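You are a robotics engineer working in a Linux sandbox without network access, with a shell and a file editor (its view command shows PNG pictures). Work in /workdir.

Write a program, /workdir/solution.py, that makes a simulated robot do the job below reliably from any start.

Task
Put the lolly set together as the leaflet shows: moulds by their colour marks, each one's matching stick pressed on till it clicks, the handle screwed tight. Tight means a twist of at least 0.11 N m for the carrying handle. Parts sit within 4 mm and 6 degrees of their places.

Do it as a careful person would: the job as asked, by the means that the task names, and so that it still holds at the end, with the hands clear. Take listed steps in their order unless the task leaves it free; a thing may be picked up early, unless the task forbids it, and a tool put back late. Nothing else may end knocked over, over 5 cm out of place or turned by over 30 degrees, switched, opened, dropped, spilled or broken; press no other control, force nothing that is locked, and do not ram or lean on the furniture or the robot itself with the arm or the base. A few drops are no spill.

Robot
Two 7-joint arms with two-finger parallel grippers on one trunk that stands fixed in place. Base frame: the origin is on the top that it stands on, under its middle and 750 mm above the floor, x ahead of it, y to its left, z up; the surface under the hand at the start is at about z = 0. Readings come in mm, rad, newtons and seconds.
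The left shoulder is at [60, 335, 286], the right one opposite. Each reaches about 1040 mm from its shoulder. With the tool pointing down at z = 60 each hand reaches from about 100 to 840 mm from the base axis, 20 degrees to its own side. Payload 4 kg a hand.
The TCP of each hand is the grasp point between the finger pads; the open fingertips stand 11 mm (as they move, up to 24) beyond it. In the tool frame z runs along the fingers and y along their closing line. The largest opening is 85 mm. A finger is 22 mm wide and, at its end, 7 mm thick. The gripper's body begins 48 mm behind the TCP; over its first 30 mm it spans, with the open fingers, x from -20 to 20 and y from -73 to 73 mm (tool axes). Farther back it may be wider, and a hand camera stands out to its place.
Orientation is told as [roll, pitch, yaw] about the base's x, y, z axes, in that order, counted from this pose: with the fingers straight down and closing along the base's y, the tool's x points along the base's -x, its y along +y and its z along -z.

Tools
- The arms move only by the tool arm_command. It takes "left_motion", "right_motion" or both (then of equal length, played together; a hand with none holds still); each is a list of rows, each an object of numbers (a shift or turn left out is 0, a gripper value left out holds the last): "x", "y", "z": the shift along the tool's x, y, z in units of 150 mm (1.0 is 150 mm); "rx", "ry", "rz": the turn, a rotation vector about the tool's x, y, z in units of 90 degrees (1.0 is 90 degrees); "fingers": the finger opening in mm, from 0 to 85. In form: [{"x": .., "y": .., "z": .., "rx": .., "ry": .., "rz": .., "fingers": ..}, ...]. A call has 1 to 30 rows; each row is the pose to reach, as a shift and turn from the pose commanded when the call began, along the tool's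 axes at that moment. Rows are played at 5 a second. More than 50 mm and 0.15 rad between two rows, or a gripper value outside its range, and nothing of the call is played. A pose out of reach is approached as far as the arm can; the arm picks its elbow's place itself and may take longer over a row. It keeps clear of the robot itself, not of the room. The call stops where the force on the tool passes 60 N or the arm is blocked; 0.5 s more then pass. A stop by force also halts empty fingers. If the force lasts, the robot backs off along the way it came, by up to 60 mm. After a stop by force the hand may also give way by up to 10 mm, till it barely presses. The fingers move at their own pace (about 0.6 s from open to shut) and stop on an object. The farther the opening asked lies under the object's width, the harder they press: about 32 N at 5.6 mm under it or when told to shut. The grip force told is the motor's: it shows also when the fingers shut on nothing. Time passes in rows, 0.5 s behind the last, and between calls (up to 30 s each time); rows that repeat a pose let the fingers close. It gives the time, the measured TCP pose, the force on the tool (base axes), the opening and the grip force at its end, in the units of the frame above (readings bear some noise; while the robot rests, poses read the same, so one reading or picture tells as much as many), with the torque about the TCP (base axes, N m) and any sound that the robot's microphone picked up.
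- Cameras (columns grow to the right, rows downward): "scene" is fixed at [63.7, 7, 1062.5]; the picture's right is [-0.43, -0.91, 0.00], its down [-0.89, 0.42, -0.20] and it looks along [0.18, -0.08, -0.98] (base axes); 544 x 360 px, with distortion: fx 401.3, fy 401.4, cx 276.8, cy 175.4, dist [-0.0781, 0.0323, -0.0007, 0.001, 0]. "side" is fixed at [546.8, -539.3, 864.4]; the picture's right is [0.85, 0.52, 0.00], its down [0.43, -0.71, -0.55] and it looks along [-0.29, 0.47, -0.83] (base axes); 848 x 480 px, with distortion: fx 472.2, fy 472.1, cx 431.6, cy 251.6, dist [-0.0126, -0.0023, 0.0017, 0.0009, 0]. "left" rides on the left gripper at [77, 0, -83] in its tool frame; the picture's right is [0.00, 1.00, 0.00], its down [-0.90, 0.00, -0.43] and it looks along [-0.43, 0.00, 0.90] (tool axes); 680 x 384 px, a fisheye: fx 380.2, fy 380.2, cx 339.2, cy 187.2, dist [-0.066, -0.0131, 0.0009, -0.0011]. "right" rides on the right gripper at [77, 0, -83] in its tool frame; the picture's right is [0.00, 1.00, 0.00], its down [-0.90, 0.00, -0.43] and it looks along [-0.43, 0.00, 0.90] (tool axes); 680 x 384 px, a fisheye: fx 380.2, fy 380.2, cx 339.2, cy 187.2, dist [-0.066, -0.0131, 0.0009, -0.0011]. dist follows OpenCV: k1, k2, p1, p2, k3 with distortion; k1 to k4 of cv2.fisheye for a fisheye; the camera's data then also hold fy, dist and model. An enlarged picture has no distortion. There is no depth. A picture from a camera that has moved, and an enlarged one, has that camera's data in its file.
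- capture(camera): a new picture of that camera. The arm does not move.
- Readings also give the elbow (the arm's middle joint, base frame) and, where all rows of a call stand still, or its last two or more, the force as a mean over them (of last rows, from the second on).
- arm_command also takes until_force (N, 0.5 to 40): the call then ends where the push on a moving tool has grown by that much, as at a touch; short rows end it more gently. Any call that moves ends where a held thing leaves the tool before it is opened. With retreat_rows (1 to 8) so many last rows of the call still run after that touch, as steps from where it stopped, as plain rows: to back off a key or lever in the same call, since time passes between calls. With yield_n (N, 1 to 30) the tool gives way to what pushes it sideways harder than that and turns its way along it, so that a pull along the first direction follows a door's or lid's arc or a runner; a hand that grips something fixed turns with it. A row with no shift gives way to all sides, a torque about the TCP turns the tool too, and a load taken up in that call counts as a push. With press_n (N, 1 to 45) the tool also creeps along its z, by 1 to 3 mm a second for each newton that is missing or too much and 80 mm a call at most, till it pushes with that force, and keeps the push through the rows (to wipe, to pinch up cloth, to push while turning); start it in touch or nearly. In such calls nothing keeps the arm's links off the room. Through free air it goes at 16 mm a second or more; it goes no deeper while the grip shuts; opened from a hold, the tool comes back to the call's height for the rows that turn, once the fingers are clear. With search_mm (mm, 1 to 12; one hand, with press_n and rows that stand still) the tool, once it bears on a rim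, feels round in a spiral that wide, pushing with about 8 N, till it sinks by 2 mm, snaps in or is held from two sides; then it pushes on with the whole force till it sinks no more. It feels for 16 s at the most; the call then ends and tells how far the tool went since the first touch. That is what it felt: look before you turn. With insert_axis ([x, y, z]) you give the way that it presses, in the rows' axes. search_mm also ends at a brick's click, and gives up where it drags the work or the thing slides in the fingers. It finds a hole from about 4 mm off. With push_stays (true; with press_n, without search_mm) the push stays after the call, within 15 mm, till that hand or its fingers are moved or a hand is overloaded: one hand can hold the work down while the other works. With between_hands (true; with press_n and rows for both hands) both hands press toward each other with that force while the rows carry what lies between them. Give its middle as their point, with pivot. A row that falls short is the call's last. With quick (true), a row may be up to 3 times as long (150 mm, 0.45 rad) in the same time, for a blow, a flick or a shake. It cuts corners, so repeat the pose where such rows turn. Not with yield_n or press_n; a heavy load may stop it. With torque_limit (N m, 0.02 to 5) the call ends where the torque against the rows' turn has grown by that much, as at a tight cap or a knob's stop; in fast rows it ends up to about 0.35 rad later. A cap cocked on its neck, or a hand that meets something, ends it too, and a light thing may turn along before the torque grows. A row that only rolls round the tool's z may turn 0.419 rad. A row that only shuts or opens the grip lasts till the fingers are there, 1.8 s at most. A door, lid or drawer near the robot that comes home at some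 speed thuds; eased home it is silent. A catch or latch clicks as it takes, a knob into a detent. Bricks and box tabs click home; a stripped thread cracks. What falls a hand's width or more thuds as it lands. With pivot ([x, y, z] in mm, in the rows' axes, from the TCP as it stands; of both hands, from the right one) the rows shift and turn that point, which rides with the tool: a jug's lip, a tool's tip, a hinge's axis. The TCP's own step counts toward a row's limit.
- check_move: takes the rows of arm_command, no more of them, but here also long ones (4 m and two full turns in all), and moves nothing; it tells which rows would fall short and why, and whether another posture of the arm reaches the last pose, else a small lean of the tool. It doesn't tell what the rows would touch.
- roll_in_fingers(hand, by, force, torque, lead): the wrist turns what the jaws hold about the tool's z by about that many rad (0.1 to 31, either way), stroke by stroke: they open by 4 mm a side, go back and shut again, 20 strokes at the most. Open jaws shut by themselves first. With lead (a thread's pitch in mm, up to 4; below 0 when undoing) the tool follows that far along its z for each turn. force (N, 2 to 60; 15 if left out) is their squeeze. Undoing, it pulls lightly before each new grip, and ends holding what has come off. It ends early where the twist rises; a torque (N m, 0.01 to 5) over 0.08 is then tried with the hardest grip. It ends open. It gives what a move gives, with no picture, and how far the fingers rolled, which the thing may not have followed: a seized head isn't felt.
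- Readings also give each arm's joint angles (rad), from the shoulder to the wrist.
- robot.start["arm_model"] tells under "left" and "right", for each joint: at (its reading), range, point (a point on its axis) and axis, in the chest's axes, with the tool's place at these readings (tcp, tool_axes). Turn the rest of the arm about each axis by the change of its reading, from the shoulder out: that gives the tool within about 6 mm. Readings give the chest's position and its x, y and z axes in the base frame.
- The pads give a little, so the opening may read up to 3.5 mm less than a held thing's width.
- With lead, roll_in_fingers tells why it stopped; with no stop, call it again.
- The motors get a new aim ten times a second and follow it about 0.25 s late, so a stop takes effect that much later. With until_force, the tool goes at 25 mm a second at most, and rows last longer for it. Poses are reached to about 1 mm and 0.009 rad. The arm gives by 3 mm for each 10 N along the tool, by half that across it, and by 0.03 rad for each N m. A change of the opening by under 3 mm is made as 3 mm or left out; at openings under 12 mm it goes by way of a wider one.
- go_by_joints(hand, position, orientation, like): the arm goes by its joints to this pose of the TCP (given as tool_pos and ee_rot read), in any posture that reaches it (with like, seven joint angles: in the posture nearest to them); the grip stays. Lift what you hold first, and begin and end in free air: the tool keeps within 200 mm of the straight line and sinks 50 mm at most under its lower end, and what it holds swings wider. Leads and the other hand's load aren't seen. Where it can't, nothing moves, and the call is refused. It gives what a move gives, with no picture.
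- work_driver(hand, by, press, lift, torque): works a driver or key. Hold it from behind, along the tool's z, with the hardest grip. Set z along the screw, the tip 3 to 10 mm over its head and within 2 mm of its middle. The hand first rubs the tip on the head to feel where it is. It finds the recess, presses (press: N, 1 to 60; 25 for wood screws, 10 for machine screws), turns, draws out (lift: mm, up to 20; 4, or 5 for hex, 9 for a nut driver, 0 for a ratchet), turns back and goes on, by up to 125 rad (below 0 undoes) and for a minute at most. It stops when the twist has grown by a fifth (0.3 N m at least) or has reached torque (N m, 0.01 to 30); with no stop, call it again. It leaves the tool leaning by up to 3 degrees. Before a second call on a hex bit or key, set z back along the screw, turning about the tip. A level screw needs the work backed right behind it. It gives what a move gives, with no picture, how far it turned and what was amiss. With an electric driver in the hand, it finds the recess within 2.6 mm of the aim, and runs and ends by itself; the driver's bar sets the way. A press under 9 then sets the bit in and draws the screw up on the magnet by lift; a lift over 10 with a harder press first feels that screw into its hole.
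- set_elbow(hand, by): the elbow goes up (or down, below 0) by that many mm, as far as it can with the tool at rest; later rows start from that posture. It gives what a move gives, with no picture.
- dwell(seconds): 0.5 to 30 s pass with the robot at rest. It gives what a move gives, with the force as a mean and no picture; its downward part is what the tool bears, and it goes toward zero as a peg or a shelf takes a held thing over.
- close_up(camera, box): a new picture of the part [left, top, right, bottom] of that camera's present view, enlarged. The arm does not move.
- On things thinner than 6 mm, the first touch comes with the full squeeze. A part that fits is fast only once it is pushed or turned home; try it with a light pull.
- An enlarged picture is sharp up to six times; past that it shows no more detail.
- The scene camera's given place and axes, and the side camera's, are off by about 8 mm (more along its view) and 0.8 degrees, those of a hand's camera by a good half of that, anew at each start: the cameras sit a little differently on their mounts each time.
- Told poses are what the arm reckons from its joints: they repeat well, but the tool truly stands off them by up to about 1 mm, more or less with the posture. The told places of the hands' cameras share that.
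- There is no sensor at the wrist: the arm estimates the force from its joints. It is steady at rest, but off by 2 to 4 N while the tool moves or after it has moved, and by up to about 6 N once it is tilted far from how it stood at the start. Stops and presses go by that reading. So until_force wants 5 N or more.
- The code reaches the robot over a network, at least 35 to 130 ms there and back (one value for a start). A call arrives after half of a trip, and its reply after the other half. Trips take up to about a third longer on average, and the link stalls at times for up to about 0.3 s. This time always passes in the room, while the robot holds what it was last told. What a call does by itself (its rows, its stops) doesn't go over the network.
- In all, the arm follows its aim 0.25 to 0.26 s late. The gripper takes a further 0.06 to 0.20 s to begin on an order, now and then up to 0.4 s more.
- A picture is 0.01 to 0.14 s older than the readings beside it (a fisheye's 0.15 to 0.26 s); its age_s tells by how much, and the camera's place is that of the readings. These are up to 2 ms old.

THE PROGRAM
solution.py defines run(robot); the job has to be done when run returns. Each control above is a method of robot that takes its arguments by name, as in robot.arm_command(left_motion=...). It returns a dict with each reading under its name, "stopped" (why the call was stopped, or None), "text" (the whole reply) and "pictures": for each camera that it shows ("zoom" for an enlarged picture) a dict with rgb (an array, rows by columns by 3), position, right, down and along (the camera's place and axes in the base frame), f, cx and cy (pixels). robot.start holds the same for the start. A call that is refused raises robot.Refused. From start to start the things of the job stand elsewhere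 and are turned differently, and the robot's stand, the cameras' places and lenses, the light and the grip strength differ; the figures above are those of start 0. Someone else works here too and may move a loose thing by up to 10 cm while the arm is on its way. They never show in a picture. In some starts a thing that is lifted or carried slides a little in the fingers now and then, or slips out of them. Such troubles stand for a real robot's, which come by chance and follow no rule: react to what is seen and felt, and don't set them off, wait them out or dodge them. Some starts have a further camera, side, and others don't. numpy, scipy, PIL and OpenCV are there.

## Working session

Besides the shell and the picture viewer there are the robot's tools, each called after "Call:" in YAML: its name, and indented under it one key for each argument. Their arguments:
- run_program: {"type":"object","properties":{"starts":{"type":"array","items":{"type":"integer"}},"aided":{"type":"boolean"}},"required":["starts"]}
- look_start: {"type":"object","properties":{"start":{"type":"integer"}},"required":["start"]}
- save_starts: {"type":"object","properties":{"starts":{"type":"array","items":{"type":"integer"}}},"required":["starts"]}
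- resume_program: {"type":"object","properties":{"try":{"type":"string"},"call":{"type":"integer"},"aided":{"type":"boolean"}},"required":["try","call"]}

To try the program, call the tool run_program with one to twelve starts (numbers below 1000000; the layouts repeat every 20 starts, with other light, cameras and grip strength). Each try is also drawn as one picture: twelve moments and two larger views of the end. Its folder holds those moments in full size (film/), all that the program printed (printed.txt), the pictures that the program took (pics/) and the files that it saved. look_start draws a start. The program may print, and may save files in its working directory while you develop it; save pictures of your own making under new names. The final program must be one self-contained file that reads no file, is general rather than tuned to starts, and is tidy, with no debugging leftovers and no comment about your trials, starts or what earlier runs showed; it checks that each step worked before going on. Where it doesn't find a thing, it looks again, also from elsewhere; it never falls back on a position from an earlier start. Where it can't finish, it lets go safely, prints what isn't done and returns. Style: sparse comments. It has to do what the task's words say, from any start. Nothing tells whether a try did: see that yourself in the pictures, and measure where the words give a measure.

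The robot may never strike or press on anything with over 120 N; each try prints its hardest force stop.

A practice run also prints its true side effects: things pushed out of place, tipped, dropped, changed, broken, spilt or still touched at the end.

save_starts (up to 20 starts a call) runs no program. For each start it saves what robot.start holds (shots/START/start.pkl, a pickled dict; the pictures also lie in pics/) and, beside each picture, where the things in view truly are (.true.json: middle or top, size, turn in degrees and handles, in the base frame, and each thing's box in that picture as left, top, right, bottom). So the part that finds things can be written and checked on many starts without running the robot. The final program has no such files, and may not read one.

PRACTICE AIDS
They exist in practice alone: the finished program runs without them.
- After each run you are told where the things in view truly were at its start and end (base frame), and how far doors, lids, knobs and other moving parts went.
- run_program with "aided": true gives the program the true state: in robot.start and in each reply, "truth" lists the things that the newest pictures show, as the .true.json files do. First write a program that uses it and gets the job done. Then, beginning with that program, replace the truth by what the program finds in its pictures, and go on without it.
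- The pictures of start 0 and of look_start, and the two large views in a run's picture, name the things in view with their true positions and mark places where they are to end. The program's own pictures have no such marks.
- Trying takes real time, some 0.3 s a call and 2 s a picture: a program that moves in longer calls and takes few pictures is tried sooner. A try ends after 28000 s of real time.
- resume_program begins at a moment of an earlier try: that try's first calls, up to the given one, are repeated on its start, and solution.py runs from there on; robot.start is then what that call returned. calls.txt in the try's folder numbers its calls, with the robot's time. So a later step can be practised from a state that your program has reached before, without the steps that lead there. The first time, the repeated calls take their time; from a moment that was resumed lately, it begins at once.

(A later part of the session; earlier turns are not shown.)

```bash
cd /workdir && cat src/a_geom.py src/b_shapes.py src/f_arms.py
```

```text
"""Puts the lolly set together: moulds into the stand, sticks onto them, then the carrying handle."""
from collections import namedtuple
from copy import copy
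from functools import cache
from itertools import combinations, product

import cv2
import numpy as np
from scipy import ndimage
from scipy.optimize import least_squares
from scipy.spatial import ConvexHull, cKDTree
from scipy.spatial.transform import Rotation

HANDS = ('left', 'right')
SIDE = {'left': 1, 'right': -1}
OTHER = {'left': 'right', 'right': 'left'}
COLOURS = ('yellow', 'orange', 'red', 'purple', 'blue', 'green')  # in the leaflet's order


class Setback(Exception):
    """A step did not work out and has to be planned anew."""


class OutOfReach(Setback):
    """The arm cannot get there; nothing has moved."""


# ---------------------------------------------------------------- poses (4 x 4, mm, degrees)

def pose(rotation=np.eye(3), place=(0, 0, 0)):
    T = np.eye(4)
    T[:3, :3], T[:3, 3] = rotation, place
    return T


def shift(x=0.0, y=0.0, z=0.0):
    return pose(place=(x, y, z))


def matrix(rotvec):
    return cv2.Rodrigues(np.asarray(rotvec, float))[0]


def turn(axis, degrees):
    return pose(matrix(np.eye(3)['xyz'.index(axis)] * np.radians(degrees)))


def rotvec(T):
    return Rotation.from_matrix(T[:3, :3]).as_rotvec()


def inverse(T):
    return pose(T[:3, :3].T, -T[:3, :3].T @ T[:3, 3])


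def apply(T, points):
    return np.asarray(points, float) @ T[:3, :3].T + T[:3, 3]


def norm(v):
    return np.linalg.norm(v, axis=-1)


def angle(a, b):
    return np.degrees(np.arccos(np.clip(np.dot(a, b) / (norm(a) * norm(b)), -1, 1)))


def wrap(degrees):
    return (degrees + 180) % 360 - 180


def ramp(x, zero, one):
    return np.clip((x - zero) / (one - zero), 0, 1)


def swing(a, b):
    """Rotation vector of the shortest turn from direction a to direction b."""
    axis = np.cross(a, b)
    return axis / max(norm(axis), 1e-9) * np.arctan2(norm(axis), np.dot(a, b))


def tilt(T):
    return angle(T[:3, 2], (0, 0, 1))


def nudged(T, step, about):
    """T shifted by step[:3] and turned by step[3:] about a point, all in base axes."""
    R = matrix(step[3:])
    return pose(R, about + step[:3] - R @ about) @ T


def upright(T, about=(0, 0, 0)):
    return nudged(T, np.r_[0, 0, 0, swing(T[:3, 2], (0, 0, 1))], apply(T, about))


def apart(A, B, points):
    return norm(apply(A, points) - apply(B, points)).max()


# ---------------------------------------------------------------- shapes: lists of convex pieces

def ring(a, b, z, power=2.0, count=28):
    t = np.linspace(0, 2 * np.pi, count, endpoint=False)
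    c, s = np.cos(t), np.sin(t)
    r = (abs(c) ** power + abs(s) ** power) ** (-1 / power)
    return np.c_[a * r * c, b * r * s, np.full(count, float(z))]


def lathe(*levels, power=2.0):
    return np.vstack([ring(a, b, z, power) for a, b, z in levels])


def slab(half_thickness, *levels):
    return np.array([(sx * w, sy * half_thickness, z) for w, z in levels for sx in (-1, 1) for sy in (-1, 1)])


def box(low, high):
    return np.array([(x, y, z) for x in (low[0], high[0]) for y in (low[1], high[1]) for z in (low[2], high[2])], float)


def solid(shape):
    return [piece for piece in shape if np.ptp(piece[:, 2])]


def grown(piece, margin):
    return (piece[:, None] + box([-margin] * 3, [margin] * 3)).reshape(-1, 3)


def distance(shape, points):
    """About how far the points lie outside the shape."""
    faces = [ConvexHull(piece).equations for piece in shape]
    return np.min([(points @ f[:, :3].T + f[:, 3]).max(-1) for f in faces], axis=0)


BOARD, DECK, BOSS, MOULD_TOP = 10.0, 57.0, 69.0, 95.0
PLACES = [(row, column) for row in (1, -1) for column in (1, 0, -1)]
MARKS = [box((56 * r - 5, 68 * c - 18, DECK), (56 * r + 5, 68 * c + 18, DECK))[::2] for r, c in PLACES]
STAND = [box((-65, -113, 0), (65, 113, DECK)), lathe((14, 14, DECK), (14, 14, BOSS))]
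RACK = box((-40, -17, -75), (40, 17, 0))  # what a stick hangs in, in the stick's frame
MOULD = [lathe((17.6, 8.6, 0), (21.9, 12, 85), power=4.25), ring(19, 10.4, 85, 4.25)]
STICK_TOP = [lathe((26, 15.6, 0), (26, 15.6, 4), (25, 14.6, 5), power=4),
             slab(3.4, (7.8, 4), (11, 38.5), (9.5, 43.5), (5.5, 46))]
STICK = STICK_TOP + [lathe((19, 9.3, 0), (15.5, 7, -6), power=4), slab(1.3, (6, 0), (6, -55), (4.8, -58.5), (2, -60))]
HANDLE = [lathe((2.5, 2.5, 0), (3.9, 3.9, 1.5), (3.9, 3.9, 10)), lathe((6, 6, 10), (6, 6, 105)),
          lathe((13, 13, 105), (16, 16, 108), (16, 16, 122), (13, 13, 125))]
PAD = np.array([0, 0, 13.0])
CAMERA = pose(np.array([[0, 1, 0], [-0.902, 0, -0.4317], [-0.4317, 0, 0.902]]).T, (77, 0, -83))


def fingertip(gap):
    """How far the fingertips stand beyond the TCP at this opening."""
    return np.interp(gap, (0, 24, 50, 70, 85), (24, 24, 21.5, 16.5, 11))


def fingers(gap):
    """Both fingertips, then both linkages."""
    g, tip = gap / 2, fingertip(gap)
    pad = (g, tip), (g + 7, tip), (g + 11.5, tip - 7), (g + 13, tip - 38), (g, tip - 38)
    links = (g + 2, tip - 38), (g + 14, tip - 38), (g + 31, tip - 46), (62 + 0.26 * g, -60), (62 + 0.2 * g, -72 - 0.5 * g), (8, -95)
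    half = [np.array([(x, y, z) for x in (-width, width) for y, z in side]) for width, side in ((11, pad), (18, links))]
    return [piece * (1, way, 1) for piece in half for way in (1, -1)]


WRIST = [np.vstack([box((-20, -22, -48), (20, 22, -78)), lathe((38, 42, -95), (38, 42, -140))]),
         lathe((47, 47, -138), (47, 47, -360)), box((-56, -17, -120), (-30, 17, -80)),
         box((30, -16, -135), (99, 16, -78)), box((30, -46, -190), (82, 46, -138))]


# ---------------------------------------------------------------- moving the arms

UPPER_ARM, FOREARM, WRIST_TO_TCP = 421.0, 314.5, 310.0
ARM_BASES = np.array([(60, 335), (60, -335)])
OVERHEAD = 230.0
DOWN = np.array([0, 0, -1.0])
TOOL_AT_REST = np.diag([-1.0, 1.0, -1.0])


def pointing(heading, pitch=0.0):
    """Fingers down with the camera's side toward heading; pitch swings the fingers to that side."""
    return turn('z', heading) @ turn('y', -pitch) @ turn('x', 180)


def aimed(attitude, target, distance):
    """The tool pose in which the hand's camera looks at target from that distance."""
    return shift(*(target - apply(attitude @ CAMERA, (0, 0, distance)))) @ attitude


def posture(hand, T):
    """Shoulder-to-wrist distance, wrist bend and wrist roll with the elbow up."""
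    span = apply(T, (0, 0, -WRIST_TO_TCP)) - (60, 331 * SIDE[hand], 286)
    distance = norm(span)
    out = span / distance
    up = out * out[2] - (0, 0, 1)
    along = np.clip((FOREARM ** 2 - UPPER_ARM ** 2 + distance ** 2) / (2 * distance), -FOREARM, FOREARM)
    forearm = (along * out + np.sqrt(FOREARM ** 2 - along ** 2) * up / norm(up)) @ T[:3, :3]
    return distance, angle(forearm, (0, 0, 1)), np.degrees(np.arctan2(forearm[1], forearm[0]))


def strain(hand, T):
    """0 for an easy pose, 1 at the edge of what the arm surely reaches."""
    distance, bend, roll = posture(hand, T)
    corners = apply(T, [(0, 0, 10), (85, 0, -100), (0, 55, -60), (0, -55, -60)])
    room = norm(corners[:, None, :2] - ARM_BASES).min()
    return max(0, (272 - distance) / 18, (distance - 660) / 55, (bend - 95) / 17, (30 - bend) / 18,
               (abs(roll) - 125) / 35, (95 - room) / 30)


def route(hand, start, goal, roll, step):
    """Poses from start to goal, turning the way that the wrist allows, and the wrist's roll at the end."""
    def split(T):
        lean = swing(DOWN, T[:3, 2])
        x = matrix(-lean) @ T[:3, 0]
        return np.r_[T[:3, 3], lean, np.degrees(np.arctan2(x[1], x[0]))]

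    a, b = split(start), split(goal)
    ways = []
    for extra in (0, -360, 360):
        b[6] = a[6] + wrap(b[6] - a[6]) + extra
        count = max(norm(b[:3] - a[:3]) / step, (norm(b[3:6] - a[3:6]) + np.radians(abs(b[6] - a[6]))) / 0.135)
        poses = [pose(matrix(v[3:6]), v[:3]) @ pointing(v[6]) for v in np.linspace(a, b, int(count) + 2)]
        rolls = np.unwrap([roll] + [posture(hand, T)[2] for T in poses], period=360)
        ways.append((poses[1:], rolls[-1]))
        if abs(rolls[-1]) <= max(180, abs(rolls[1]) + 10):
            return ways[-1]
    return min(ways, key=lambda way: abs(way[1]))


class Arms:
    def __init__(self, robot):
        self.robot, self.readings, self.heard = robot, robot.start, ''
        self.mounts = {hand: np.eye(4) for hand in HANDS}

    def call(self, control, **arguments):
        try:
            self.readings = getattr(self.robot, control)(**arguments)
        except self.robot.Refused as refusal:
            raise Setback(f'{control} was refused: {refusal}') from refusal
        self.heard += ''.join(line for line in self.readings['text'].splitlines() if 'heard' in line)
        if 'left the tool' in (self.readings['stopped'] or ''):
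            raise Setback('a part slipped out of the fingers')
        return self.readings

    def sounds(self):
        """What was heard since this was last asked."""
        heard, self.heard = self.heard, ''
        return heard

    def tool(self, hand):
        attitude = Rotation.from_euler('xyz', self.readings[f'{hand}_ee_rot']).as_matrix()
        return pose(attitude @ TOOL_AT_REST, self.readings[f'{hand}_tool_pos'])

    def gap(self, hand):
        return self.readings[f'{hand}_finger_gap']

    def rows(self, hand, poses, fingers=None):
        back, rows, before = inverse(self.tool(hand)), [], np.zeros(3)
        for T in poses:
            short = rotvec(back @ T)
            long = short * (1 - 2 * np.pi / max(norm(short), 1e-9))
            before = long if norm(long - before) < norm(short - before) else short
            values = np.r_[(back @ T)[:3, 3] / 150, before / (np.pi / 2)].round(6)
            rows.append(dict(zip(('x', 'y', 'z', 'rx', 'ry', 'rz'), values.tolist())))
            if fingers is not None:
                rows[-1]['fingers'] = float(np.clip(fingers, 0, 85))
        return rows

    def play(self, paths, fingers=None, **options):
        """Moves the hands through their poses; returns why they stopped short, or None."""
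        length = max(map(len, paths.values()))
        paths = {hand: poses + poses[-1:] * (length - len(poses)) for hand, poses in paths.items()}
        for chunk in np.array_split(np.arange(length), (length + 21) // 22):
            motions = {f'{hand}_motion': self.rows(hand, [poses[k] for k in chunk], fingers) for hand, poses in paths.items()}
            reply = self.call('arm_command', **motions, **options)
            if reply['stopped'] or 'out of reach' in reply['text']:
                return reply['stopped'] or 'out of reach'
        return None

    def reaches(self, hand, poses):
        some = poses[::-((len(poses) + 29) // 30)][::-1]
        try:
            return 'would fall short' not in self.robot.check_move(**{f'{hand}_motion': self.rows(hand, some)})['text']
        except self.robot.Refused:
            return False

    def path(self, hand, goals, step=45.0):
        poses = [self.tool(hand)]
        roll = -SIDE[hand] * np.degrees(self.readings[f'{hand}_joint angles'][6])
        for goal in goals:
            more, roll = route(hand, poses[-1], goal, roll, step)
            poses += more
        return poses[1:] + poses[-1:]

    def travel(self, paths, fingers=None):
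        stopped = self.play(paths, fingers)
        if stopped:
            raise Setback(f'the arm did not get through: {stopped}')

    def move(self, hand, *goals, step=45.0):
        self.travel({hand: self.path(hand, goals, step)})

    def feel(self, hand, goal, force, slowly=14):
        """Goes straight to goal, slowly at the end; True if a touch ended it."""
        way = self.tool(hand)[:3, 3] - goal[:3, 3]
        left = [d for d in np.r_[0:slowly:2, slowly + 2:600:12] if d < norm(way)][::-1]
        return bool(self.play({hand: [shift(*(way * d / norm(way))) @ goal for d in left] + [goal]}, until_force=force))

    def press(self, hand, force, slide=np.zeros(3), **options):
        """Presses straight down, standing still or sliding along."""
        tool = self.tool(hand)
        poses = [shift(*(slide * share)) @ tool for share in np.linspace(0, 1, 5 + int(norm(slide) / 7))]
        self.play({hand: poses}, press_n=force, insert_axis=(DOWN @ tool[:3, :3]).tolist(), **options)

    def grip(self, hand, opening):
        self.play({hand: [self.tool(hand)] * 2}, opening)

    def look(self, hand, points=None, half=230):
        """A picture from the hand's camera, enlarged to hold these points."""
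        lens = self.robot.start['pictures'][hand]
        height, width = lens['rgb'].shape[:2]
        low, high = np.array([lens['cx'] - half, 0]), np.array([lens['cx'] + half, 0.75 * height])
        if points is not None:
            local = apply(inverse(self.tool(hand) @ CAMERA @ self.mounts[hand]), points)
            off = norm(local[:, :2])[:, None] + 1e-6
            uv = local[:, :2] / off * np.arctan2(off, local[:, 2:]) * lens['f'] + (lens['cx'], lens['cy'])
            middle, half = (uv.min(0) + uv.max(0)) / 2, np.clip(np.ptp(uv, axis=0).max() / 2 + 30, 110, 260)
            middle = np.clip(middle, 0, (width, height))
            low, high = np.maximum(middle - half, 0), np.minimum(middle + half, (width, height))
        picture = self.robot.close_up(camera=hand, box=[int(v) for v in (*low, *high)])['pictures']['zoom']
        return View(picture, self.mounts[hand], self.gap(hand))
```

```bash
cd /workdir && cat src/g_plan.py
```

```text
# ---------------------------------------------------------------- choosing grips

Grip = namedtuple('Grip', 'pose width cost final')  # pose: of the tool, in the part's frame; final: fit for putting it in
Plan = namedtuple('Plan', 'cost hand grip opening slide', defaults=(np.inf, None, None, None, None))


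def grip_pose(along, heading, pitch, depth, width):
    """The fingertips reach depth beyond the point of the part's axis that lies at along."""
    return shift(z=along) @ pointing(heading, pitch) @ shift(z=depth - fingertip(width))


@cache
def grips_for(kind):
    grips = []
    for heading, pitch in product((0, 90, 180, 270), range(-150, 151, 10)):
        broad, aside, choices = heading % 180 == 0, abs(pitch) >= 40, []
        if kind == 'mould':
            for along, depth in product((76, 62, 48, 34, 20, 10) if aside else (76,), (9, 5, 1)):
                width = np.interp(along, (0, 85), (17.2, 24) if broad else (35.2, 43.8))
                final = along == 76 and abs(pitch) <= 50
                cost = 0.12 * (9 - depth) + (0.8 * (not broad) if final else 0.02 * abs(along - 36) + 2 * (along > 50))
                choices.append((along, depth, width, cost, final))
        elif kind == 'stick':
            lowest = 7 + 11 * abs(np.sin(np.radians(pitch))) + 12 * np.cos(np.radians(pitch))
            if broad and abs(pitch) <= 50:
                choices.append((lowest, 12, 7, 0, True))
            if aside:
                choices += [(32, depth, 7 if broad else 22, 3.5 - 0.15 * depth, False) for depth in (7, 3)]
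            if abs(pitch) >= 70 and not broad:
                choices += [(along, depth, 12, 1.2 - 0.15 * depth, False) for along in (-24, -34) for depth in (8, 5, 3)]
        else:
            if pitch == 0:
                choices.append((115, 9, 32, 0, True))
            if aside:
                choices += [(along, depth, 12, 0.15 * (9 - depth) + 0.03 * abs(along - 76), False)
                            for along in (84, 76, 66, 56, 46) for depth in (9, 6, 3)]
                choices += [(along, 6, 32, 4, False) for along in (114, 121)]
        grips += [Grip(grip_pose(along, heading, pitch, depth, width), width, cost, final)
                  for along, depth, width, cost, final in choices]
    return grips


def skin(piece, spacing):
    """Points spread over a convex piece's surface."""
    points = [piece]
    for a, b, c in piece[ConvexHull(piece).simplices]:
        steps = np.linspace(0, 1, int(max(norm(b - a), norm(c - a), norm(c - b)) / spacing * 1.5) + 2)
        uv = grid(steps, steps).reshape(-1, 2)
        points.append(a + uv[uv.sum(1) <= 1.001] @ (b - a, c - a))
    points = np.vstack(points)
    return points[np.unique(np.round(points / spacing), axis=0, return_index=True)[1]]


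@cache
def gripper_skin(gap):
    """Points on the fingertips, on the linkages, and on the rest of the hand."""
    pieces = fingers(gap)
    return [np.vstack([skin(piece, spacing) for piece in group]) for group, spacing in ((pieces[:2], 4), (pieces[2:], 8), (WRIST, 16))]


class Relief:
    """The heights of all that is on the table."""
    CELL, CORNER = 1.5, np.array([-150, -900])
    MARGINS, WEIGHTS = (1.5, 4, 8, 14, 22, 32), (30, 4, 1.2, 0.4)

    def __init__(self, points, pieces):
        self.heights, self.widened = np.zeros((1200, 700), np.float32), {}
        for piece in sorted(pieces, key=lambda piece: piece[:, 2].max()):
            fill(self.heights, (piece[:, :2] - self.CORNER) / self.CELL, piece[:, 2].max())
        np.maximum.at(self.heights, self.cells(points), points[:, 2])

    def cells(self, points):
        index = np.clip(np.round((points[:, :2] - self.CORNER) / self.CELL).astype(int), 0, (699, 1199))
        return index[:, 1], index[:, 0]

    def depths(self, points, *margins):
        """How far each point lies under the highest thing within each margin of it."""
        for margin in set(margins) - set(self.widened):
            disk = cv2.getStructuringElement(cv2.MORPH_ELLIPSE, (2 * round(margin / self.CELL) + 1,) * 2)
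            self.widened[margin] = cv2.dilate(self.heights, disk)
        cells = self.cells(points)
        return np.array([self.widened[margin][cells] for margin in margins]) - points[:, 2]

    def crowding(self, T, gap):
        """0 where the hand has room to spare, over 10 where it would touch something."""
        cost = 0.0
        for first, points in enumerate(gripper_skin(round(gap))):
            points, margins = apply(T, points), self.MARGINS[first:first + 4]
            cost = max(cost, ramp(self.depths(points, *margins).max(1) + margins[0], 0, 4) @ self.WEIGHTS,
                       40 * ramp(points[:, 0].max() - WORK_AREA[0][1], -20, 10))
        return cost

    def headroom(self, T, gap, load=None):
        """The least height at which the hand in this pose, and its load, pass over everything."""
        rises = []
        for points, margin, spare in ((np.vstack(gripper_skin(round(gap))), 32, 55), (load, 22, 13)):
            if points is not None:
                points = apply(T, points)
                rises.append(spare + max(self.depths(points, margin).max(), MOULD_TOP - points[:, 2].min()))
        return T[2, 3] + max(rises)

    def clearing(self, near):
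        """A place close by and in easy reach, with nothing high around it."""
        places = grid(np.arange(330, 411, 20.0), np.arange(-330, 331, 20.0), [0.0]).reshape(-1, 3)
        around = np.vstack([ring(r, r, 0) for r in (10, 45, 80)])
        return min(places, key=lambda place: self.depths(place + around, 22).mean() + norm((place - near)[:2]) / 12)


def effort(hand, T):
    """What it costs this hand to come down into the pose."""
    worst = max(strain(hand, shift(z=rise) @ T) for rise in (0, max(0, OVERHEAD - T[2, 3])))
    lean = angle(T[:3, 2], DOWN)
    across = -SIDE[hand] * T[1, 3]
    return 1.5 * worst + 50 * (worst > 1) + (lean / 32) ** 2 + 0.3 * ramp(across, -100, 100) + 4 * ramp(across, 170, 300)


def way_out(T):
    """The most upward direction in which the open fingers slide off what they hold."""
    way = -DOWN - T[2, 1] * T[:3, 1]
    return way / norm(way)


def placing(hand, grip, width, seats, relief):
    """The cheapest of the seats for a part held in this grip, with its cost."""
    costs = [effort(hand, seat @ grip) + relief.crowding(seat @ grip, width + 6) / 3 for seat in seats]
    return min(costs), seats[int(np.argmin(costs))]


def choose_grip(part, T, seats, relief, limit=40):
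    """The best way to pick the part up from pose T."""
    options = []
    for grip in part.grips:
        tool = T @ grip.pose
        slope = abs(90 - angle(tool[:3, 1], DOWN))
        if angle(tool[:3, 2], DOWN) < 62 and slope < 50:
            options += [(grip.cost + 4 * (not grip.final) + effort(hand, tool) + (slope / 30) ** 2, hand, grip) for hand in HANDS]
    best = Plan()
    for cost, hand, grip in sorted(options, key=lambda option: option[0]):
        if cost >= min(best.cost, limit):
            break
        cost += part.penalty(hand, T @ grip.pose)
        if grip.final:
            cost += min(placing(hand, grip.pose, grip.width, seats, relief)[0], 7)
        for spare, dearer in ((26, 0), (14, 0.4), (7, 1.5)):
            total = cost + dearer + relief.crowding(T @ grip.pose, grip.width + spare)
            if total < best.cost:
                best = Plan(total, hand, grip, grip.width + spare)
    return best


def touches(part, relief, gap):
    """Costs, hands and poses for setting the fingertips on top of the part, the best first."""
    body, found = apply(part.pose, part.skin), []
    tips = box((-11, -gap / 2 - 7, fingertip(gap)), (11, gap / 2 + 7, fingertip(gap)))
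    for rank, along in enumerate({'mould': (44, 22, 66), 'stick': (2, -24, 24, -44), 'handle': (115, 80, 45)}[part.kind]):
        spot = np.r_[apply(part.pose, (0, 0, along))[:2], body[abs(part.skin[:, 2] - along) < 4, 2].max()]
        for heading, way, lean in product(range(0, 360, 30), range(0, 360, 45), (0, 20, 35, 50)):
            if lean or not way:
                attitude = turn('z', way) @ turn('y', lean) @ pointing(heading - way)
                corners = apply(attitude, tips)
                T = shift(*(spot - corners[corners[:, 2] < corners[:, 2].min() + 2].mean(0))) @ attitude
                cost = rank + relief.crowding(T, gap)
                if cost < 12:
                    found += [(cost + effort(hand, T) + part.penalty(hand, T), hand, T) for hand in HANDS]
    return sorted((touch for touch in found if touch[0] < 20), key=lambda touch: touch[0])


def choose_drag(part, seats, relief, gap=8):
    """The best way to slide a hemmed-in part, under the fingertips, toward where it can be gripped."""
    body, found = apply(part.pose, part.skin), touches(part, relief, gap)[:60]
    clearing, best = relief.clearing(part.last_seen), Plan()

    def overlap(slide):
        return (relief.depths(body + slide, 1.5) > 4).sum()

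    for heading, length in product(range(0, 360, 15), (30, 60, 90, 125)):
        slides = np.outer(np.linspace(0, length, length // 10 + 1), turn('z', heading)[:3, 0])
        cost = 0.15 * (max(map(overlap, slides)) - overlap(0)) + length / 80 + norm((part.last_seen + slides[-1] - clearing)[:2]) / 100
        if cost > 12:
            continue
        easiest = 20, None, None
        for start, hand, T in found:
            if start < easiest[0] - 1:
                poses = [shift(*slide) @ T for slide in slides[:0:-2]]
                worst = max(relief.crowding(P, gap) for P in poses) + effort(hand, poses[0])
                easiest = min(easiest, (max(start, worst), hand, T), key=lambda touch: touch[0])
        cost += easiest[0] / 3
        if easiest[1] and cost < best.cost:
            cost += min(choose_grip(part, shift(*slides[-1]) @ part.pose, seats, relief, min(16, best.cost - cost)).cost, 20)
            if cost < best.cost:
                best = Plan(cost, easiest[1], Grip(inverse(part.pose) @ easiest[2], 0, 0, False), gap, slides[-1])
    return best


def choose_handover(giver, part, seats, relief, near):
    """The giver's pose and the other hand's grip for passing the part over."""
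    taker, given = OTHER[giver], inverse(part.held)
    body = np.vstack(gripper_skin(round(part.width + 14)))
    best = 30, None, None
    for grip in part.grips:
        a, b = given[:3, 2], grip.pose[:3, 2]
        if not 55 < angle(a, b) < 150 or grip.cost + 6 * (not grip.final) >= best[0]:
            continue
        room = distance(fingers(grip.width + 20) + WRIST, apply(inverse(grip.pose) @ given, body)).min()
        if room < 3:
            continue
        cost = grip.cost + 3 * ramp(room, 12, 3)
        cost += min(placing(taker, grip.pose, grip.width, seats, relief)[0], 9) if grip.final else 6
        down, across = (a + b) / norm(a + b), (b - a) / norm(b - a) * SIDE[giver]
        level = pose(np.array([np.cross(down, across), across, -down])) @ shift(*-apply(given, (0, 0, 15)))
        for inward, yaw, forward, sideways in product((0, 0.5, 1), (0, -30, 30), (0, -25, 25), (0, -20, 20)):
            x, y = near[:2] + inward * ((360, 0) - near[:2])
            total = cost + 2 * inward + (abs(yaw) + abs(forward) + abs(sideways)) / 200
            if total >= best[0]:
                continue
            T = shift(x, y) @ turn('z', yaw) @ turn('y', forward) @ turn('x', sideways) @ level
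            rise = max(relief.headroom(T @ given, part.width, part.load()) - (T @ given)[2, 3],
                       relief.headroom(T @ grip.pose, grip.width + 20) - (T @ grip.pose)[2, 3])
            T = shift(z=rise) @ T
            worst = max(strain(hand, T @ tool @ shift(z=-back)) for hand, tool in ((giver, given), (taker, grip.pose)) for back in (0, 70))
            total += rise / 100 + 2 * worst + 50 * (worst > 1) + part.penalty(taker, T @ grip.pose)
            if total < best[0]:
                best = total, T @ given, grip
    if best[1] is None:
        raise Setback(f'the {part.name} cannot be passed from hand to hand')
    return best[1:]


class Part:
    def __init__(self, kind, colour=None):
        self.kind, self.colour, self.name = kind, colour, f'{colour} {kind}' if colour else kind
        self.shape = {'mould': MOULD, 'stick': STICK, 'handle': HANDLE}[kind]
        self.looks = {'mould': (colour, 'dark'), 'stick': colour, 'handle': 'plain'}[kind]
        self.points, self.grips = np.vstack(self.shape), grips_for(kind)
        self.skin = np.vstack([skin(piece, 4) for piece in solid(self.shape)])
        self.pose = None                           # in the base frame, while it is not in a hand
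        self.hand = self.held = self.width = None  # while it is: which one, its pose in the tool frame, the opening
        self.last_seen = self.unseen_at = None
        self.failed, self.sweeps, self.presses = [], 0, 0
        self.fastened, self.done = kind == 'mould', False

    def load(self):
        return apply(self.held, self.skin)

    def penalty(self, hand, T):
        """What earlier failures say against this pose of the hand."""
        return sum(weight for other, tried, weight in self.failed if hand == other and apart(T, tried, np.eye(3) * 40) < 14)

    def pieces(self):
        return [] if self.pose is None else [apply(self.pose, piece) for piece in solid(self.shape)]

    def stands(self):
        return self.pose is not None and tilt(self.pose) < 1

    def facing(self, T, direction):
        """A round part's pose, spun about its axis so that its x points as near to direction as it can."""
        x, y, _ = np.asarray(direction) @ T[:3, :3]
        return T @ turn('z', np.degrees(np.arctan2(y, x))) if self.kind == 'handle' else T

    def rest_at(self, T):
        self.hand = self.pose = None
        if T is not None:
            self.pose = shift(z=max(0, -apply(T, self.points)[:, 2].min())) @ self.facing(T, -DOWN)
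            self.last_seen = apply(T, self.points).mean(0)

    def lose(self, where):
        self.hand, self.pose, self.last_seen = None, None, where

    def hold(self, hand, held, width):
        """The shutting fingers square the part up and centre it between them."""
        side = max((held[:3, k] * way for k in (0, 1) for way in (1, -1)), key=lambda axis: axis[1])
        held = nudged(held, np.r_[0, 0, 0, swing(side, (0, 1, 0))], PAD)
        self.hand, self.held, self.width, self.pose = hand, shift(y=-held[1, 3]) @ held, width, None

    def fit_to_place(self):
        pitch, along = angle(self.held[:3, 2], DOWN), apply(inverse(self.held), PAD)[2]
        if self.kind == 'stick':
            return pitch < 60 and along > 0 and self.width < 11
        return pitch < 60 and along > 64 if self.kind == 'mould' else pitch < 12 and along > 105
```

```bash
cd /workdir && sed -n 1,270p src/h_job.py
```

```text
# ---------------------------------------------------------------- the job

SEAT_HEIGHT = {'mould': 8.0, 'stick': 93.0, 'handle': 59.5}
PITCH, TIGHT = 2.0, 0.17
REST = {hand: shift(380, 400 * SIDE[hand], 330) @ pointing(0) for hand in HANDS}


def camera_at(place, heading, pitch):
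    attitude = pointing(heading, pitch)
    return shift(*(place - apply(attitude, CAMERA[:3, 3]))) @ attitude


def raised(T, height):
    return shift(z=max(0, height - T[2, 3])) @ T


class Job:
    def __init__(self, robot):
        self.arms = Arms(robot)
        self.parts = [Part(kind, colour) for kind in ('mould', 'stick') for colour in COLOURS] + [Part('handle')]
        self.stand = self.colours = None
        self.clutter, self.racks, self.boards = np.zeros((0, 3)), [], []

    # ---- what is where

    def pieces(self, but=None):
        return [piece for part in self.parts if part is not but for piece in part.pieces()]

    def furniture(self):
        return [] if self.stand is None else self.racks + [apply(self.stand, piece) for piece in STAND]

    def same_colour(self, part):
        """The other things that have this part's colour."""
        marks = [apply(self.stand, mark) for mark, colour in zip(MARKS, self.colours) if colour == part.colour]
        twins = [other for other in self.parts if other is not part and other.colour == part.colour]
        return marks + [piece for other in twins for piece in other.pieces()]

    def held_by(self, hand):
        return next((part for part in self.parts if part.hand == hand), None)

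    def held_at(self, part):
        return self.arms.tool(part.hand) @ part.held

    def relief(self, but=None):
        return Relief(self.clutter, self.boards + self.furniture() + self.pieces(but))

    def seats(self, part):
        if part.kind == 'handle':
            return [self.stand @ shift(z=SEAT_HEIGHT['handle']) @ turn('z', yaw) for yaw in range(0, 360, 30)]
        row, column = PLACES[self.colours.index(part.colour)]
        return [self.stand @ shift(32 * row, 68 * column, SEAT_HEIGHT[part.kind]) @ turn('z', yaw) for yaw in (90, -90)]

    def seat_near(self, part, T):
        return max(self.seats(part), key=lambda seat: seat[:3, 0] @ T[:3, 0])

    def height(self, part, T):
        """How far a part at T stands above its seat; endless if it is somewhere else."""
        x, y, z = T[:3, 3] - self.seats(part)[0][:3, 3]
        return z if np.hypot(x, y) < 12 and tilt(T) < 20 else np.inf

    # ---- getting about

    def go(self, hand, goal, fingers=None, then=()):
        """Takes the hand to goal, no higher than it needs to pass over things; it must reach the poses in then, too."""
        here, relief, part = self.arms.tool(hand), self.relief(), self.held_by(hand)
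        gap, load = max(self.arms.gap(hand), fingers or 0), part.load() if part else None
        for detour in ([], [shift(x=380 - T[0, 3]) @ T for T in (here, goal)]):
            height = max(relief.headroom(T, gap, load) for T in self.arms.path(hand, detour + [goal], step=20))
            stops = [raised(T, height) for T in [here] + detour + [goal]]
            if self.arms.reaches(hand, self.arms.path(hand, stops + [goal, *then])):
                self.arms.travel({hand: self.arms.path(hand, stops, step=30 if part else 45)}, fingers)
                if height > goal[2, 3] + 1 and self.arms.feel(hand, goal, 10, slowly=0):
                    raise Setback('the hand met something on its way down')
                return
        raise OutOfReach(f'the {hand} arm cannot get there')

    def reach(self, hand, goal, fingers=None, then=()):
        """The same, with the other hand out of the way."""
        other = OTHER[hand]
        rest = shift(y=SIDE[other] * np.clip(SIDE[other] * goal[1, 3] - 60, 0, 330)) @ REST[other]
        if SIDE[other] * (rest[1, 3] - self.arms.tool(other)[1, 3]) > 25 or self.arms.tool(other)[2, 3] < 280:
            self.go(other, rest)
        self.go(hand, goal, fingers, then)

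    def first_of(self, go, hand, goals):
        for goal in goals[:12]:
            try:
                return go(hand, goal, None if self.held_by(hand) else 85)
            except OutOfReach:
                continue
        raise OutOfReach(f'the {hand} arm finds no place to look from')

    # ---- looking round

    def sweep(self, number):
        """Pictures of the whole table from both hands; each number has viewpoints of its own."""
        *offset, lean = ((0, 0, 0, 0), (20, 45, 20, -16), (-15, -50, 50, 8))[number % 3]
        stops = [(380 - 50 * (-1) ** k, 220 - 110 * k, 530, 12 + lean) for k in range(5)]
        views = []
        for x, y, z, pitch in stops + [(410, 130 * k, 510, 40) for k in (-1.5, -0.5, 0.5, 1.5)]:
            paths = {}
            for hand in HANDS:
                goal = camera_at(np.array([x, y + 280 * SIDE[hand], z]) + offset, 0, pitch)
                if not views and self.stand is not None:
                    self.reach(hand, REST[hand])
                paths[hand] = goal
            self.arms.travel({hand: self.arms.path(hand, [goal]) for hand, goal in paths.items()}, 85)
            views += [self.arms.look(hand) for hand in HANDS]
        return views

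    def circle(self, hand, target, spread, size):
        """Pictures of one place from three sides."""
        views, outward = [], np.degrees(np.arctan2(target[1] - 331 * SIDE[hand], max(target[0] - 60, 60)))
        for heading, pitch, far in ((-spread, 0, 330), (0, 20, 370), (spread, 0, 330)):
            poses = [aimed(pointing(outward + heading + more, pitch + lean), target, far + farther)
                     for more, lean, farther in product((0, 25, -25), (0, 12, -12, 24, -30), (0, 60, 120))]
            self.first_of(self.reach, hand, sorted(poses, key=lambda T: strain(hand, T) + max(0, 285 - T[2, 3]) / 10))
            views.append(self.arms.look(hand, target + ring(size, size, 0)))
        return views

    def set_up(self):
        for number in range(3):
            try:
                views = self.sweep(number)
                stand, colours = max(map(spot_stand, views), key=lambda found: len(found[1]))
                if len(set(colours.values())) < len(COLOURS):
                    raise Setback('the colour marks were not all seen')
                self.colours = [colours[k] for k in range(len(MARKS))]
                self.stand, corners = stand, apply(stand, np.vstack(MARKS))
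                for hand in HANDS:
                    close = self.circle(hand, apply(stand, (0, 0, DECK)), 110, 110)
                    far = [view for view in views if view.mount is close[0].mount and view.shows(corners).all()]
                    self.stand = calibrate(close + far, stand, self.colours)
                return self.take_stock(views)
            except Setback as setback:
                print(setback)
        raise Setback('the stand was not found')

    def search(self, part, views):
        if part.kind == 'handle':
            part.rest_at(find_handle(views, self.furniture(), self.pieces(part)))
        else:
            part.rest_at(find_coloured(part.kind, part.colour, views, self.same_colour(part)))

    def take_stock(self, views):
        for part in self.parts[::-1]:
            if not part.done:
                self.search(part, [view for view in views if view.place[0, 2] < 0])
        self.racks = self.racks or [apply(part.pose, RACK) for part in self.parts if part.kind == 'stick' and part.stands()]
        self.clutter, self.boards = find_clutter(views, self.furniture() + self.pieces()), find_boards(views)

    def track_stand(self, views):
        """Follows the stand by its marks; False if they are not to be seen."""
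        carried = [apply(self.held_at(part), piece) for part in self.parts if part.hand for piece in solid(part.shape)]
        spotted = [spot_stand(view)[0] for view in views]
        for guess in [self.stand] + [T for T in spotted if T is not None]:
            moved = guess @ inverse(self.stand)
            hiding = carried + [apply(moved, piece) if part.done else piece for part in self.parts for piece in part.pieces()]
            clear = [view.without(hiding) for view in views]
            T = fit(MARKS, self.colours, guess, clear, reach=8, trust=FLAT)[0]
            T, share = fit(MARKS, self.colours, T, clear, reach=2, trust=FLAT)
            if share > 0.6 and sum(view.shows(apply(T, np.vstack(MARKS))).sum() for view in clear) >= 4:
                for part in self.parts:
                    if part.done:
                        part.pose = T @ inverse(self.stand) @ part.pose
                self.stand = T
                return True
        return False

    def refind_stand(self, hand):
        for heading, pitch in ((0, 22), (-90, 22), (-160, 15)):
            poses = [aimed(pointing(heading * SIDE[hand], pitch - less), apply(self.stand, (0, 0, DECK)), 450) for less in (0, 12, 24)]
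            self.first_of(self.reach, hand, poses)
            if self.track_stand([self.arms.look(hand)]):
                return
        raise Setback('the stand is not to be seen')

    def find_in_seat(self, part, views, rises=(0,)):
        """The part's pose if the pictures show it standing in its seat, at one of these heights above home."""
        shape, looks = {'mould': (MOULD[1:], 'dark'), 'stick': (STICK_TOP, part.colour), 'handle': (HANDLE[1:], 'plain')}[part.kind]
        trust = (1.5, 1.5, 0.5, 0.5, 0.5, 2) if len(views) == 1 else (3, 3, 4, 2, 2, 3)
        views, best = [view.without(self.same_colour(part)) for view in views], (0.5, None)
        for rise in rises:
            guess = shift(z=rise) @ self.seats(part)[0]
            T, share = fit(shape, looks, guess, views, 3, trust)
            if part.kind == 'handle':
                share *= plainness(T, views)
            if apart(T, guess, np.vstack(shape)) < 3 + len(views) and share > best[0]:
                best = share, upright(T, np.vstack(shape).mean(0))
        return best[1]

    def refind(self, part):
        part.rest_at(None)
        if part.last_seen is not None:
            hand = 'left' if part.last_seen[1] > 0 else 'right'
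            views = self.circle(hand, np.r_[part.last_seen[:2], 40], 70, 170)
            self.track_stand(views)
            part.rest_at(self.find_in_seat(part, views, range(0, 36, 5)))
            if part.pose is None:
                self.search(part, views)
        if part.pose is None:
            part.last_seen, part.sweeps = None, part.sweeps + 1
            views = self.sweep(part.sweeps)
            self.track_stand(nearest_views(views, self.stand[:3, 3]))
            self.take_stock(views)
            if part.pose is None:
                self.search(part, views)
        if part.pose is None:
            raise Setback(f'the {part.name} was not found')

    # ---- picking up

    def look_at(self, hand, part):
        """Corrects a loose part's pose from close by; returns how far off it was."""
        shape = STICK_TOP if part.kind == 'stick' and part.stands() else part.shape
        trust = (15, 15, 3, 0.01, 0.01, 20) if part.stands() else (15, 15, 2, 5, 5, 20)
        view = self.arms.look(hand, apply(part.pose, np.vstack(shape))).without(self.same_colour(part))
        views = unhidden([view], self.pieces(part), part.last_seen)
        T = fit(shape, part.looks, part.pose, views, reach=4 if part.kind == 'handle' else 7, trust=trust)[0]
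        T, share = fit(shape, part.looks, T, views, reach=2, trust=trust)
        share = share * plainness(T, views) if part.kind == 'handle' else share - stray(shape, part.colour, T, views)
        if share > 0.45:
            off = apart(T, part.pose, part.points)
            part.rest_at(T)
            return off
        if part.unseen_at is not None and norm(part.unseen_at - part.last_seen) < 6:
            return 0.0  # found in the same place again, so it is only hidden from here
        part.unseen_at = part.last_seen
        raise Setback(f'the {part.name} is no longer where it was')

    def approach(self, part):
        """Brings a hand over the part, to grip it or else to slide it out of a tight spot; returns the plan."""
        for _ in range(12):
            seats, relief = self.seats(part), self.relief(part)
            plan = choose_grip(part, part.pose, seats, relief)
            if plan.cost > 13 and apply(part.pose, part.points)[:, 2].min() < BOARD + 8:
                drag = choose_drag(part, seats, relief)
                plan = drag if drag.cost + 2 < plan.cost or plan.cost > 22 and drag.hand else plan
            if plan.cost > 33 and plan.slide is None:
                break
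            goal = part.pose @ plan.grip.pose
            then = [goal] if plan.slide is None else [goal, shift(*plan.slide) @ goal]
            try:
                self.reach(plan.hand, shift(*(60 * way_out(goal))) @ goal, plan.opening, then)
            except OutOfReach:
                part.failed.append((plan.hand, goal, 50))
                continue
            if self.look_at(plan.hand, part) < 9:
                return plan
        raise Setback(f'there is no way to get at the {part.name}')

    def drag(self, part, plan):
        hand, goal = plan.hand, part.pose @ plan.grip.pose
        part.failed.append((hand, goal, 4))
        self.arms.feel(hand, shift(z=25) @ goal, 8, slowly=0)
        if self.arms.feel(hand, shift(z=-12) @ goal, 6, slowly=24):
            self.arms.press(hand, 6, plan.slide)
            part.last_seen = part.last_seen + plan.slide
        self.arms.move(hand, shift(z=60) @ self.arms.tool(hand), step=15)
        self.refind(part)

    def take(self, hand, part, T, width):
        """Shuts the fingers on the part at pose T."""
        self.arms.grip(hand, 0)
        if not max(3, width - 6) < self.arms.gap(hand) < width + 5:
            raise Setback(f'the fingers did not get hold of the {part.name}')
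        part.hold(hand, inverse(self.arms.tool(hand)) @ T, self.arms.gap(hand))

    def pick(self, part):
        for _ in range(5):
```

```bash
cd /workdir && sed -n 271,531p src/h_job.py
```

```text
            plan = self.approach(part)
            if plan.slide is None:
                break
            self.drag(part, plan)
        else:
            raise Setback(f'the {part.name} does not come out into the open')
        hand, goal = plan.hand, part.pose @ plan.grip.pose
        part.failed.append((hand, goal, 3))
        out = way_out(goal)
        self.arms.move(hand, shift(*(42 * out)) @ goal)
        if self.arms.feel(hand, goal, 7):
            if norm(self.arms.tool(hand)[:3, 3] - goal[:3, 3]) > 6:
                raise Setback(f'the hand met something on its way to the {part.name}')
            self.arms.move(hand, shift(*(2 * out)) @ self.arms.tool(hand))
        self.take(hand, part, part.pose, plan.grip.width)
        part.failed.pop()
        if not self.entered(part):
            self.arms.move(hand, shift(*(25 * out)) @ goal, shift(*(25 * out - 50 * DOWN)) @ goal, step=12)

    # ---- holding

    def check_hold(self, part):
        if self.arms.gap(part.hand) < max(2.5, part.width / 3):
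            raise Setback(f'the {part.name} slipped out of the fingers')

    def fit_in_hand(self, part, T, views, reach, trust):
        axes = self.arms.tool(part.hand)[:3, :3]
        return fit(part.shape, part.looks, T, views, reach, trust, axes, apply(inverse(part.held), PAD))

    def view_in_hand(self, hand, part, margin):
        return self.arms.look(hand, grown(apply(self.held_at(part), part.points), margin)).without(self.same_colour(part))

    def look_in_hand(self, part):
        """Whether the hand's own camera shows the part sitting in the fingers as reckoned."""
        self.check_hold(part)
        tool = self.arms.tool(part.hand)
        T, share = self.fit_in_hand(part, tool @ part.held, [self.view_in_hand(part.hand, part, 0)], 3, (1, 1, 1, 1, 1, 1))
        if share < 0.78 or apart(T, tool @ part.held, part.points) > (2 if part.kind == 'stick' else 3):
            return False
        part.held = inverse(tool) @ T
        return True

    def into_the_open(self, part):
        relief = self.relief()
        goal = shift(*relief.clearing(self.arms.tool(part.hand)[:3, 3])) @ pointing(0)
        self.reach(part.hand, raised(goal, relief.headroom(goal, part.width, part.load()) + 10))

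    def show(self, part):
        """Holds the part up to the other hand's camera to measure how it sits in the fingers."""
        hand, other = part.hand, OTHER[part.hand]
        self.into_the_open(part)
        tool, middle = self.arms.tool(hand), apply(self.held_at(part), part.skin).mean(0)
        poses = [aimed(pointing((90 + more) * SIDE[other], pitch), middle, 320) for more in (0, -20, 20, -40) for pitch in (-45, -30)]
        self.first_of(self.go, other, sorted(poses, key=lambda T: strain(other, T) > 0.9))
        self.check_hold(part)
        side = self.view_in_hand(other, part, 15).without([apply(tool, grown(piece, 2)) for piece in fingers(part.width) + WRIST])
        own, found = self.view_in_hand(hand, part, 8), []
        for (x, z), pitch in product(((0, 0), (0, 9), (0, -9), (9, 0), (-9, 0)), (0, 12, -12, 26, -26, 45, -45)):
            T = tool @ nudged(part.held, np.r_[x, 0, z, 0, np.radians(pitch), 0], PAD)
            found.append(self.fit_in_hand(part, T, [side], 7, (15, 0.1, 15, 0.1, 20, 0.1)))
            if found[-1][1] > 0.85:
                break
        T, share = self.fit_in_hand(part, max(found, key=lambda f: f[1])[0], [side, own], 3, (3, 1.5, 3, 2, 3, 2))
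        if share > 0.5:
            part.held = inverse(tool) @ T
        self.go(other, shift(y=SIDE[other] * max(0, SIDE[other] * tool[1, 3] - 60)) @ REST[other])

    def hand_over(self, part):
        giver, taker = part.hand, OTHER[part.hand]
        offer, grip = choose_handover(giver, part, self.seats(part), self.relief(), self.arms.tool(giver)[:3, 3])
        goal = offer @ part.held @ grip.pose
        part.failed.append((taker, goal, 3))
        self.go(giver, offer)
        self.go(taker, goal @ shift(z=-130), grip.width + 20, [goal])
        self.arms.move(taker, goal @ shift(z=-45), step=25)
        self.check_hold(part)
        T = self.held_at(part)
        view = self.view_in_hand(taker, part, 0).without([apply(self.arms.tool(giver), piece) for piece in fingers(part.width)])
        for reach in (5, 2):
            T, share = fit(part.shape, part.looks, T, [view], reach, (2, 2, 2, 2, 2, 2))
        goal = (T if share > 0.5 else self.held_at(part)) @ grip.pose
        self.arms.move(taker, goal @ shift(z=-35))
        if self.arms.feel(taker, goal, 7) and norm(self.arms.tool(taker)[:3, 3] - goal[:3, 3]) > 5:
            raise Setback(f'the other hand met something on its way to the {part.name}')
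        self.take(taker, part, goal @ inverse(grip.pose), grip.width)
        self.withdraw(giver)

    def withdraw(self, hand):
        """Opens this hand and takes it away from the other one."""
        self.arms.grip(hand, min(85, max(self.arms.gap(hand), 20) + 14))
        back = self.arms.tool(hand) @ shift(z=-70)
        self.arms.move(hand, back, shift(0, 90 * SIDE[hand], 40) @ back, step=20)
        self.go(hand, shift(y=SIDE[hand] * max(0, SIDE[hand] * back[1, 3] - 100)) @ REST[hand])

    def let_go(self, part):
        hand, tool = part.hand, self.arms.tool(part.hand)
        self.arms.grip(hand, part.width + (9 if part.kind == 'mould' else 16))
        part.rest_at(tool @ part.held)
        self.arms.move(hand, shift(z=60) @ tool, step=15)

    def set_down(self, part):
        self.into_the_open(part)
        lowest = apply(self.held_at(part), part.points)[:, 2].min()
        self.arms.feel(part.hand, shift(z=-lowest) @ self.arms.tool(part.hand), 6, slowly=20)
        self.let_go(part)
        part.rest_at(None)

    # ---- putting in

    def entered(self, part):
        """Whether the stick or handle in the hand already stands in its place and only has to be fastened."""
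        return part.kind != 'mould' and self.height(part, self.held_at(part)) < (40 if part.kind == 'stick' else 8)

    def line_up(self, part, height):
        """Brings the part over its seat with its lower end at that height, and looks; returns the seat."""
        hand, shown = part.hand, False
        for _ in range(5):
            seat = placing(hand, inverse(part.held), part.width, self.seats(part), self.relief())[1]
            over = shift(z=height - apply(seat, part.points)[:, 2].min())
            goal = over @ seat @ inverse(part.held)
            self.reach(hand, goal)
            if not self.look_in_hand(part) and not shown:
                self.show(part)
                shown = True
                continue
            if not self.track_stand([self.arms.look(hand)]):
                self.refind_stand(hand)
                continue
            seat = self.seat_near(part, seat)
            if apart(over @ seat, self.held_at(part), part.points) < 12:
                self.arms.move(hand, over @ seat @ inverse(part.held))
                return seat
        raise Setback(f'the {part.name} could not be lined up with its place')

    def lower(self, part, seat, height, force):
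        """Lowers the part to that height above its seat, or till it touches; returns the height that it got to."""
        self.arms.feel(part.hand, shift(z=height) @ seat @ inverse(part.held), force)
        self.check_hold(part)
        return self.height(part, self.held_at(part))

    def put_mould(self, part):
        if self.lower(part, self.line_up(part, MOULD_TOP + 13), -4, 8) > 4:
            raise Setback(f'the {part.name} did not go down into its place')

    def put_stick(self, part):
        if not self.entered(part) and self.lower(part, self.line_up(part, MOULD_TOP + 18), 45, 8) > 54:
            raise Setback(f'the {part.name} missed its mould')
        self.arms.sounds()
        self.lower(part, self.seat_near(part, self.held_at(part)), -8, 16)
        part.fastened = 'snap' in self.arms.sounds()
        for force in (32, 44) if part.presses else (20, 32):
            if not part.fastened:
                self.arms.press(part.hand, force, search_mm=5)
                part.fastened = 'snap' in self.arms.sounds() or force > 40  # it may have clicked unheard before
        part.presses += 1

    def find_hole(self, part):
        """Sets the handle into its hole, where it stands deeper than on the boss beside it."""
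        seat = self.line_up(part, 152)
        beside = shift(*(9 * self.stand[:3, 1])) @ seat
        rim = self.lower(part, beside, 0, 6) if self.lower(part, beside, 22, 8) < 25 else np.inf
        if abs(SEAT_HEIGHT['handle'] + rim - BOSS) > 4:
            raise Setback('the handle missed the boss')
        self.arms.move(part.hand, *(shift(z=rim + 5) @ T @ inverse(part.held) for T in (beside, seat)), step=3)
        if rim - self.lower(part, seat, rim - 9, 6) < 2:
            self.arms.press(part.hand, 8, search_mm=6)
        if not 2 <= rim - self.height(part, self.held_at(part)) < 7:
            raise Setback('the handle missed its hole')

    def put_handle(self, part):
        if not self.entered(part):
            self.find_hole(part)
        for _ in range(4):
            reply = self.arms.call('roll_in_fingers', hand=part.hand, by=31, lead=PITCH, torque=TIGHT)
            part.fastened = 'torque asked for' in (reply['stopped'] or '')
            if reply['stopped']:
                break

    def install(self, part):
        if part.hand:
            self.show(part)
        else:
            if part.pose is None:
                self.refind(part)
            if part.fastened and self.height(part, part.pose) < 3.5:
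                return
            self.pick(part)
        for passed in range(4):
            easy = part.fit_to_place() and placing(part.hand, inverse(part.held), part.width, self.seats(part), self.relief())[0] < 9
            if easy or self.entered(part):
                break
            if not passed:
                self.show(part)
            self.hand_over(part)
            self.show(part)
        else:
            raise Setback(f'the {part.name} is not held so that it can be put in')
        hand = part.hand
        {'mould': self.put_mould, 'stick': self.put_stick, 'handle': self.put_handle}[part.kind](part)
        self.let_go(part)
        if not part.fastened:
            raise Setback(f'the {part.name} is not fast yet')
        views = [self.arms.look(hand)]
        self.track_stand(views)
        if self.find_in_seat(part, views) is None:
            raise Setback(f'the {part.name} is not seen in its place')

    def back_off(self, part):
        """After a setback: frees the hands and forgets what is no longer sure."""
        if part.hand and self.arms.gap(part.hand) < max(2.5, part.width / 3):
            part.lose(self.arms.tool(part.hand)[:3, 3])
        elif part.hand and part.kind == 'stick' and self.entered(part):
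            self.let_go(part)
        if not part.hand:
            part.rest_at(None)
        for hand in sorted(HANDS, key=lambda hand: hand == part.hand):
            if hand != part.hand:
                if norm((self.arms.tool('left') - self.arms.tool('right'))[:3, 3]) < 140:
                    self.withdraw(hand)
                elif self.arms.readings[f'{hand}_grip_force'] > 3:
                    self.arms.grip(hand, self.arms.gap(hand) + 8)
            if self.arms.tool(hand)[2, 3] < OVERHEAD - 30:
                self.arms.play({hand: self.arms.path(hand, [raised(self.arms.tool(hand), OVERHEAD - 20)], step=15)})

    def persist(self, part, tries):
        for left in reversed(range(tries)):
            try:
                self.install(part)
                part.pose, part.done = self.seats(part)[0], True
                return
            except Setback as setback:
                print(setback)
            for _ in range(2):
                try:
                    self.back_off(part)
                    if part.hand and left % 3 == 0:
                        self.set_down(part)
                    break
                except Setback as setback:
                    print(setback)
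        if part.hand:
            self.let_go(part)

    def work(self):
        self.set_up()
        for kind, tries, part in product(SEAT_HEIGHT, (7, 3), self.parts):
            ready = kind != 'stick' or self.parts[COLOURS.index(part.colour or COLOURS[0])].done
            if part.kind == kind and ready and not part.done:
                self.persist(part, tries)
        for hand in HANDS:
            self.reach(hand, REST[hand], 85)


def run(robot):
    job = Job(robot)
    try:
        job.work()
    except Setback as setback:
        print(setback)
    left = [part.name for part in job.parts if not part.done]
    print('Not done: ' + ', '.join(left) if left else 'The lolly set is put together.')
```

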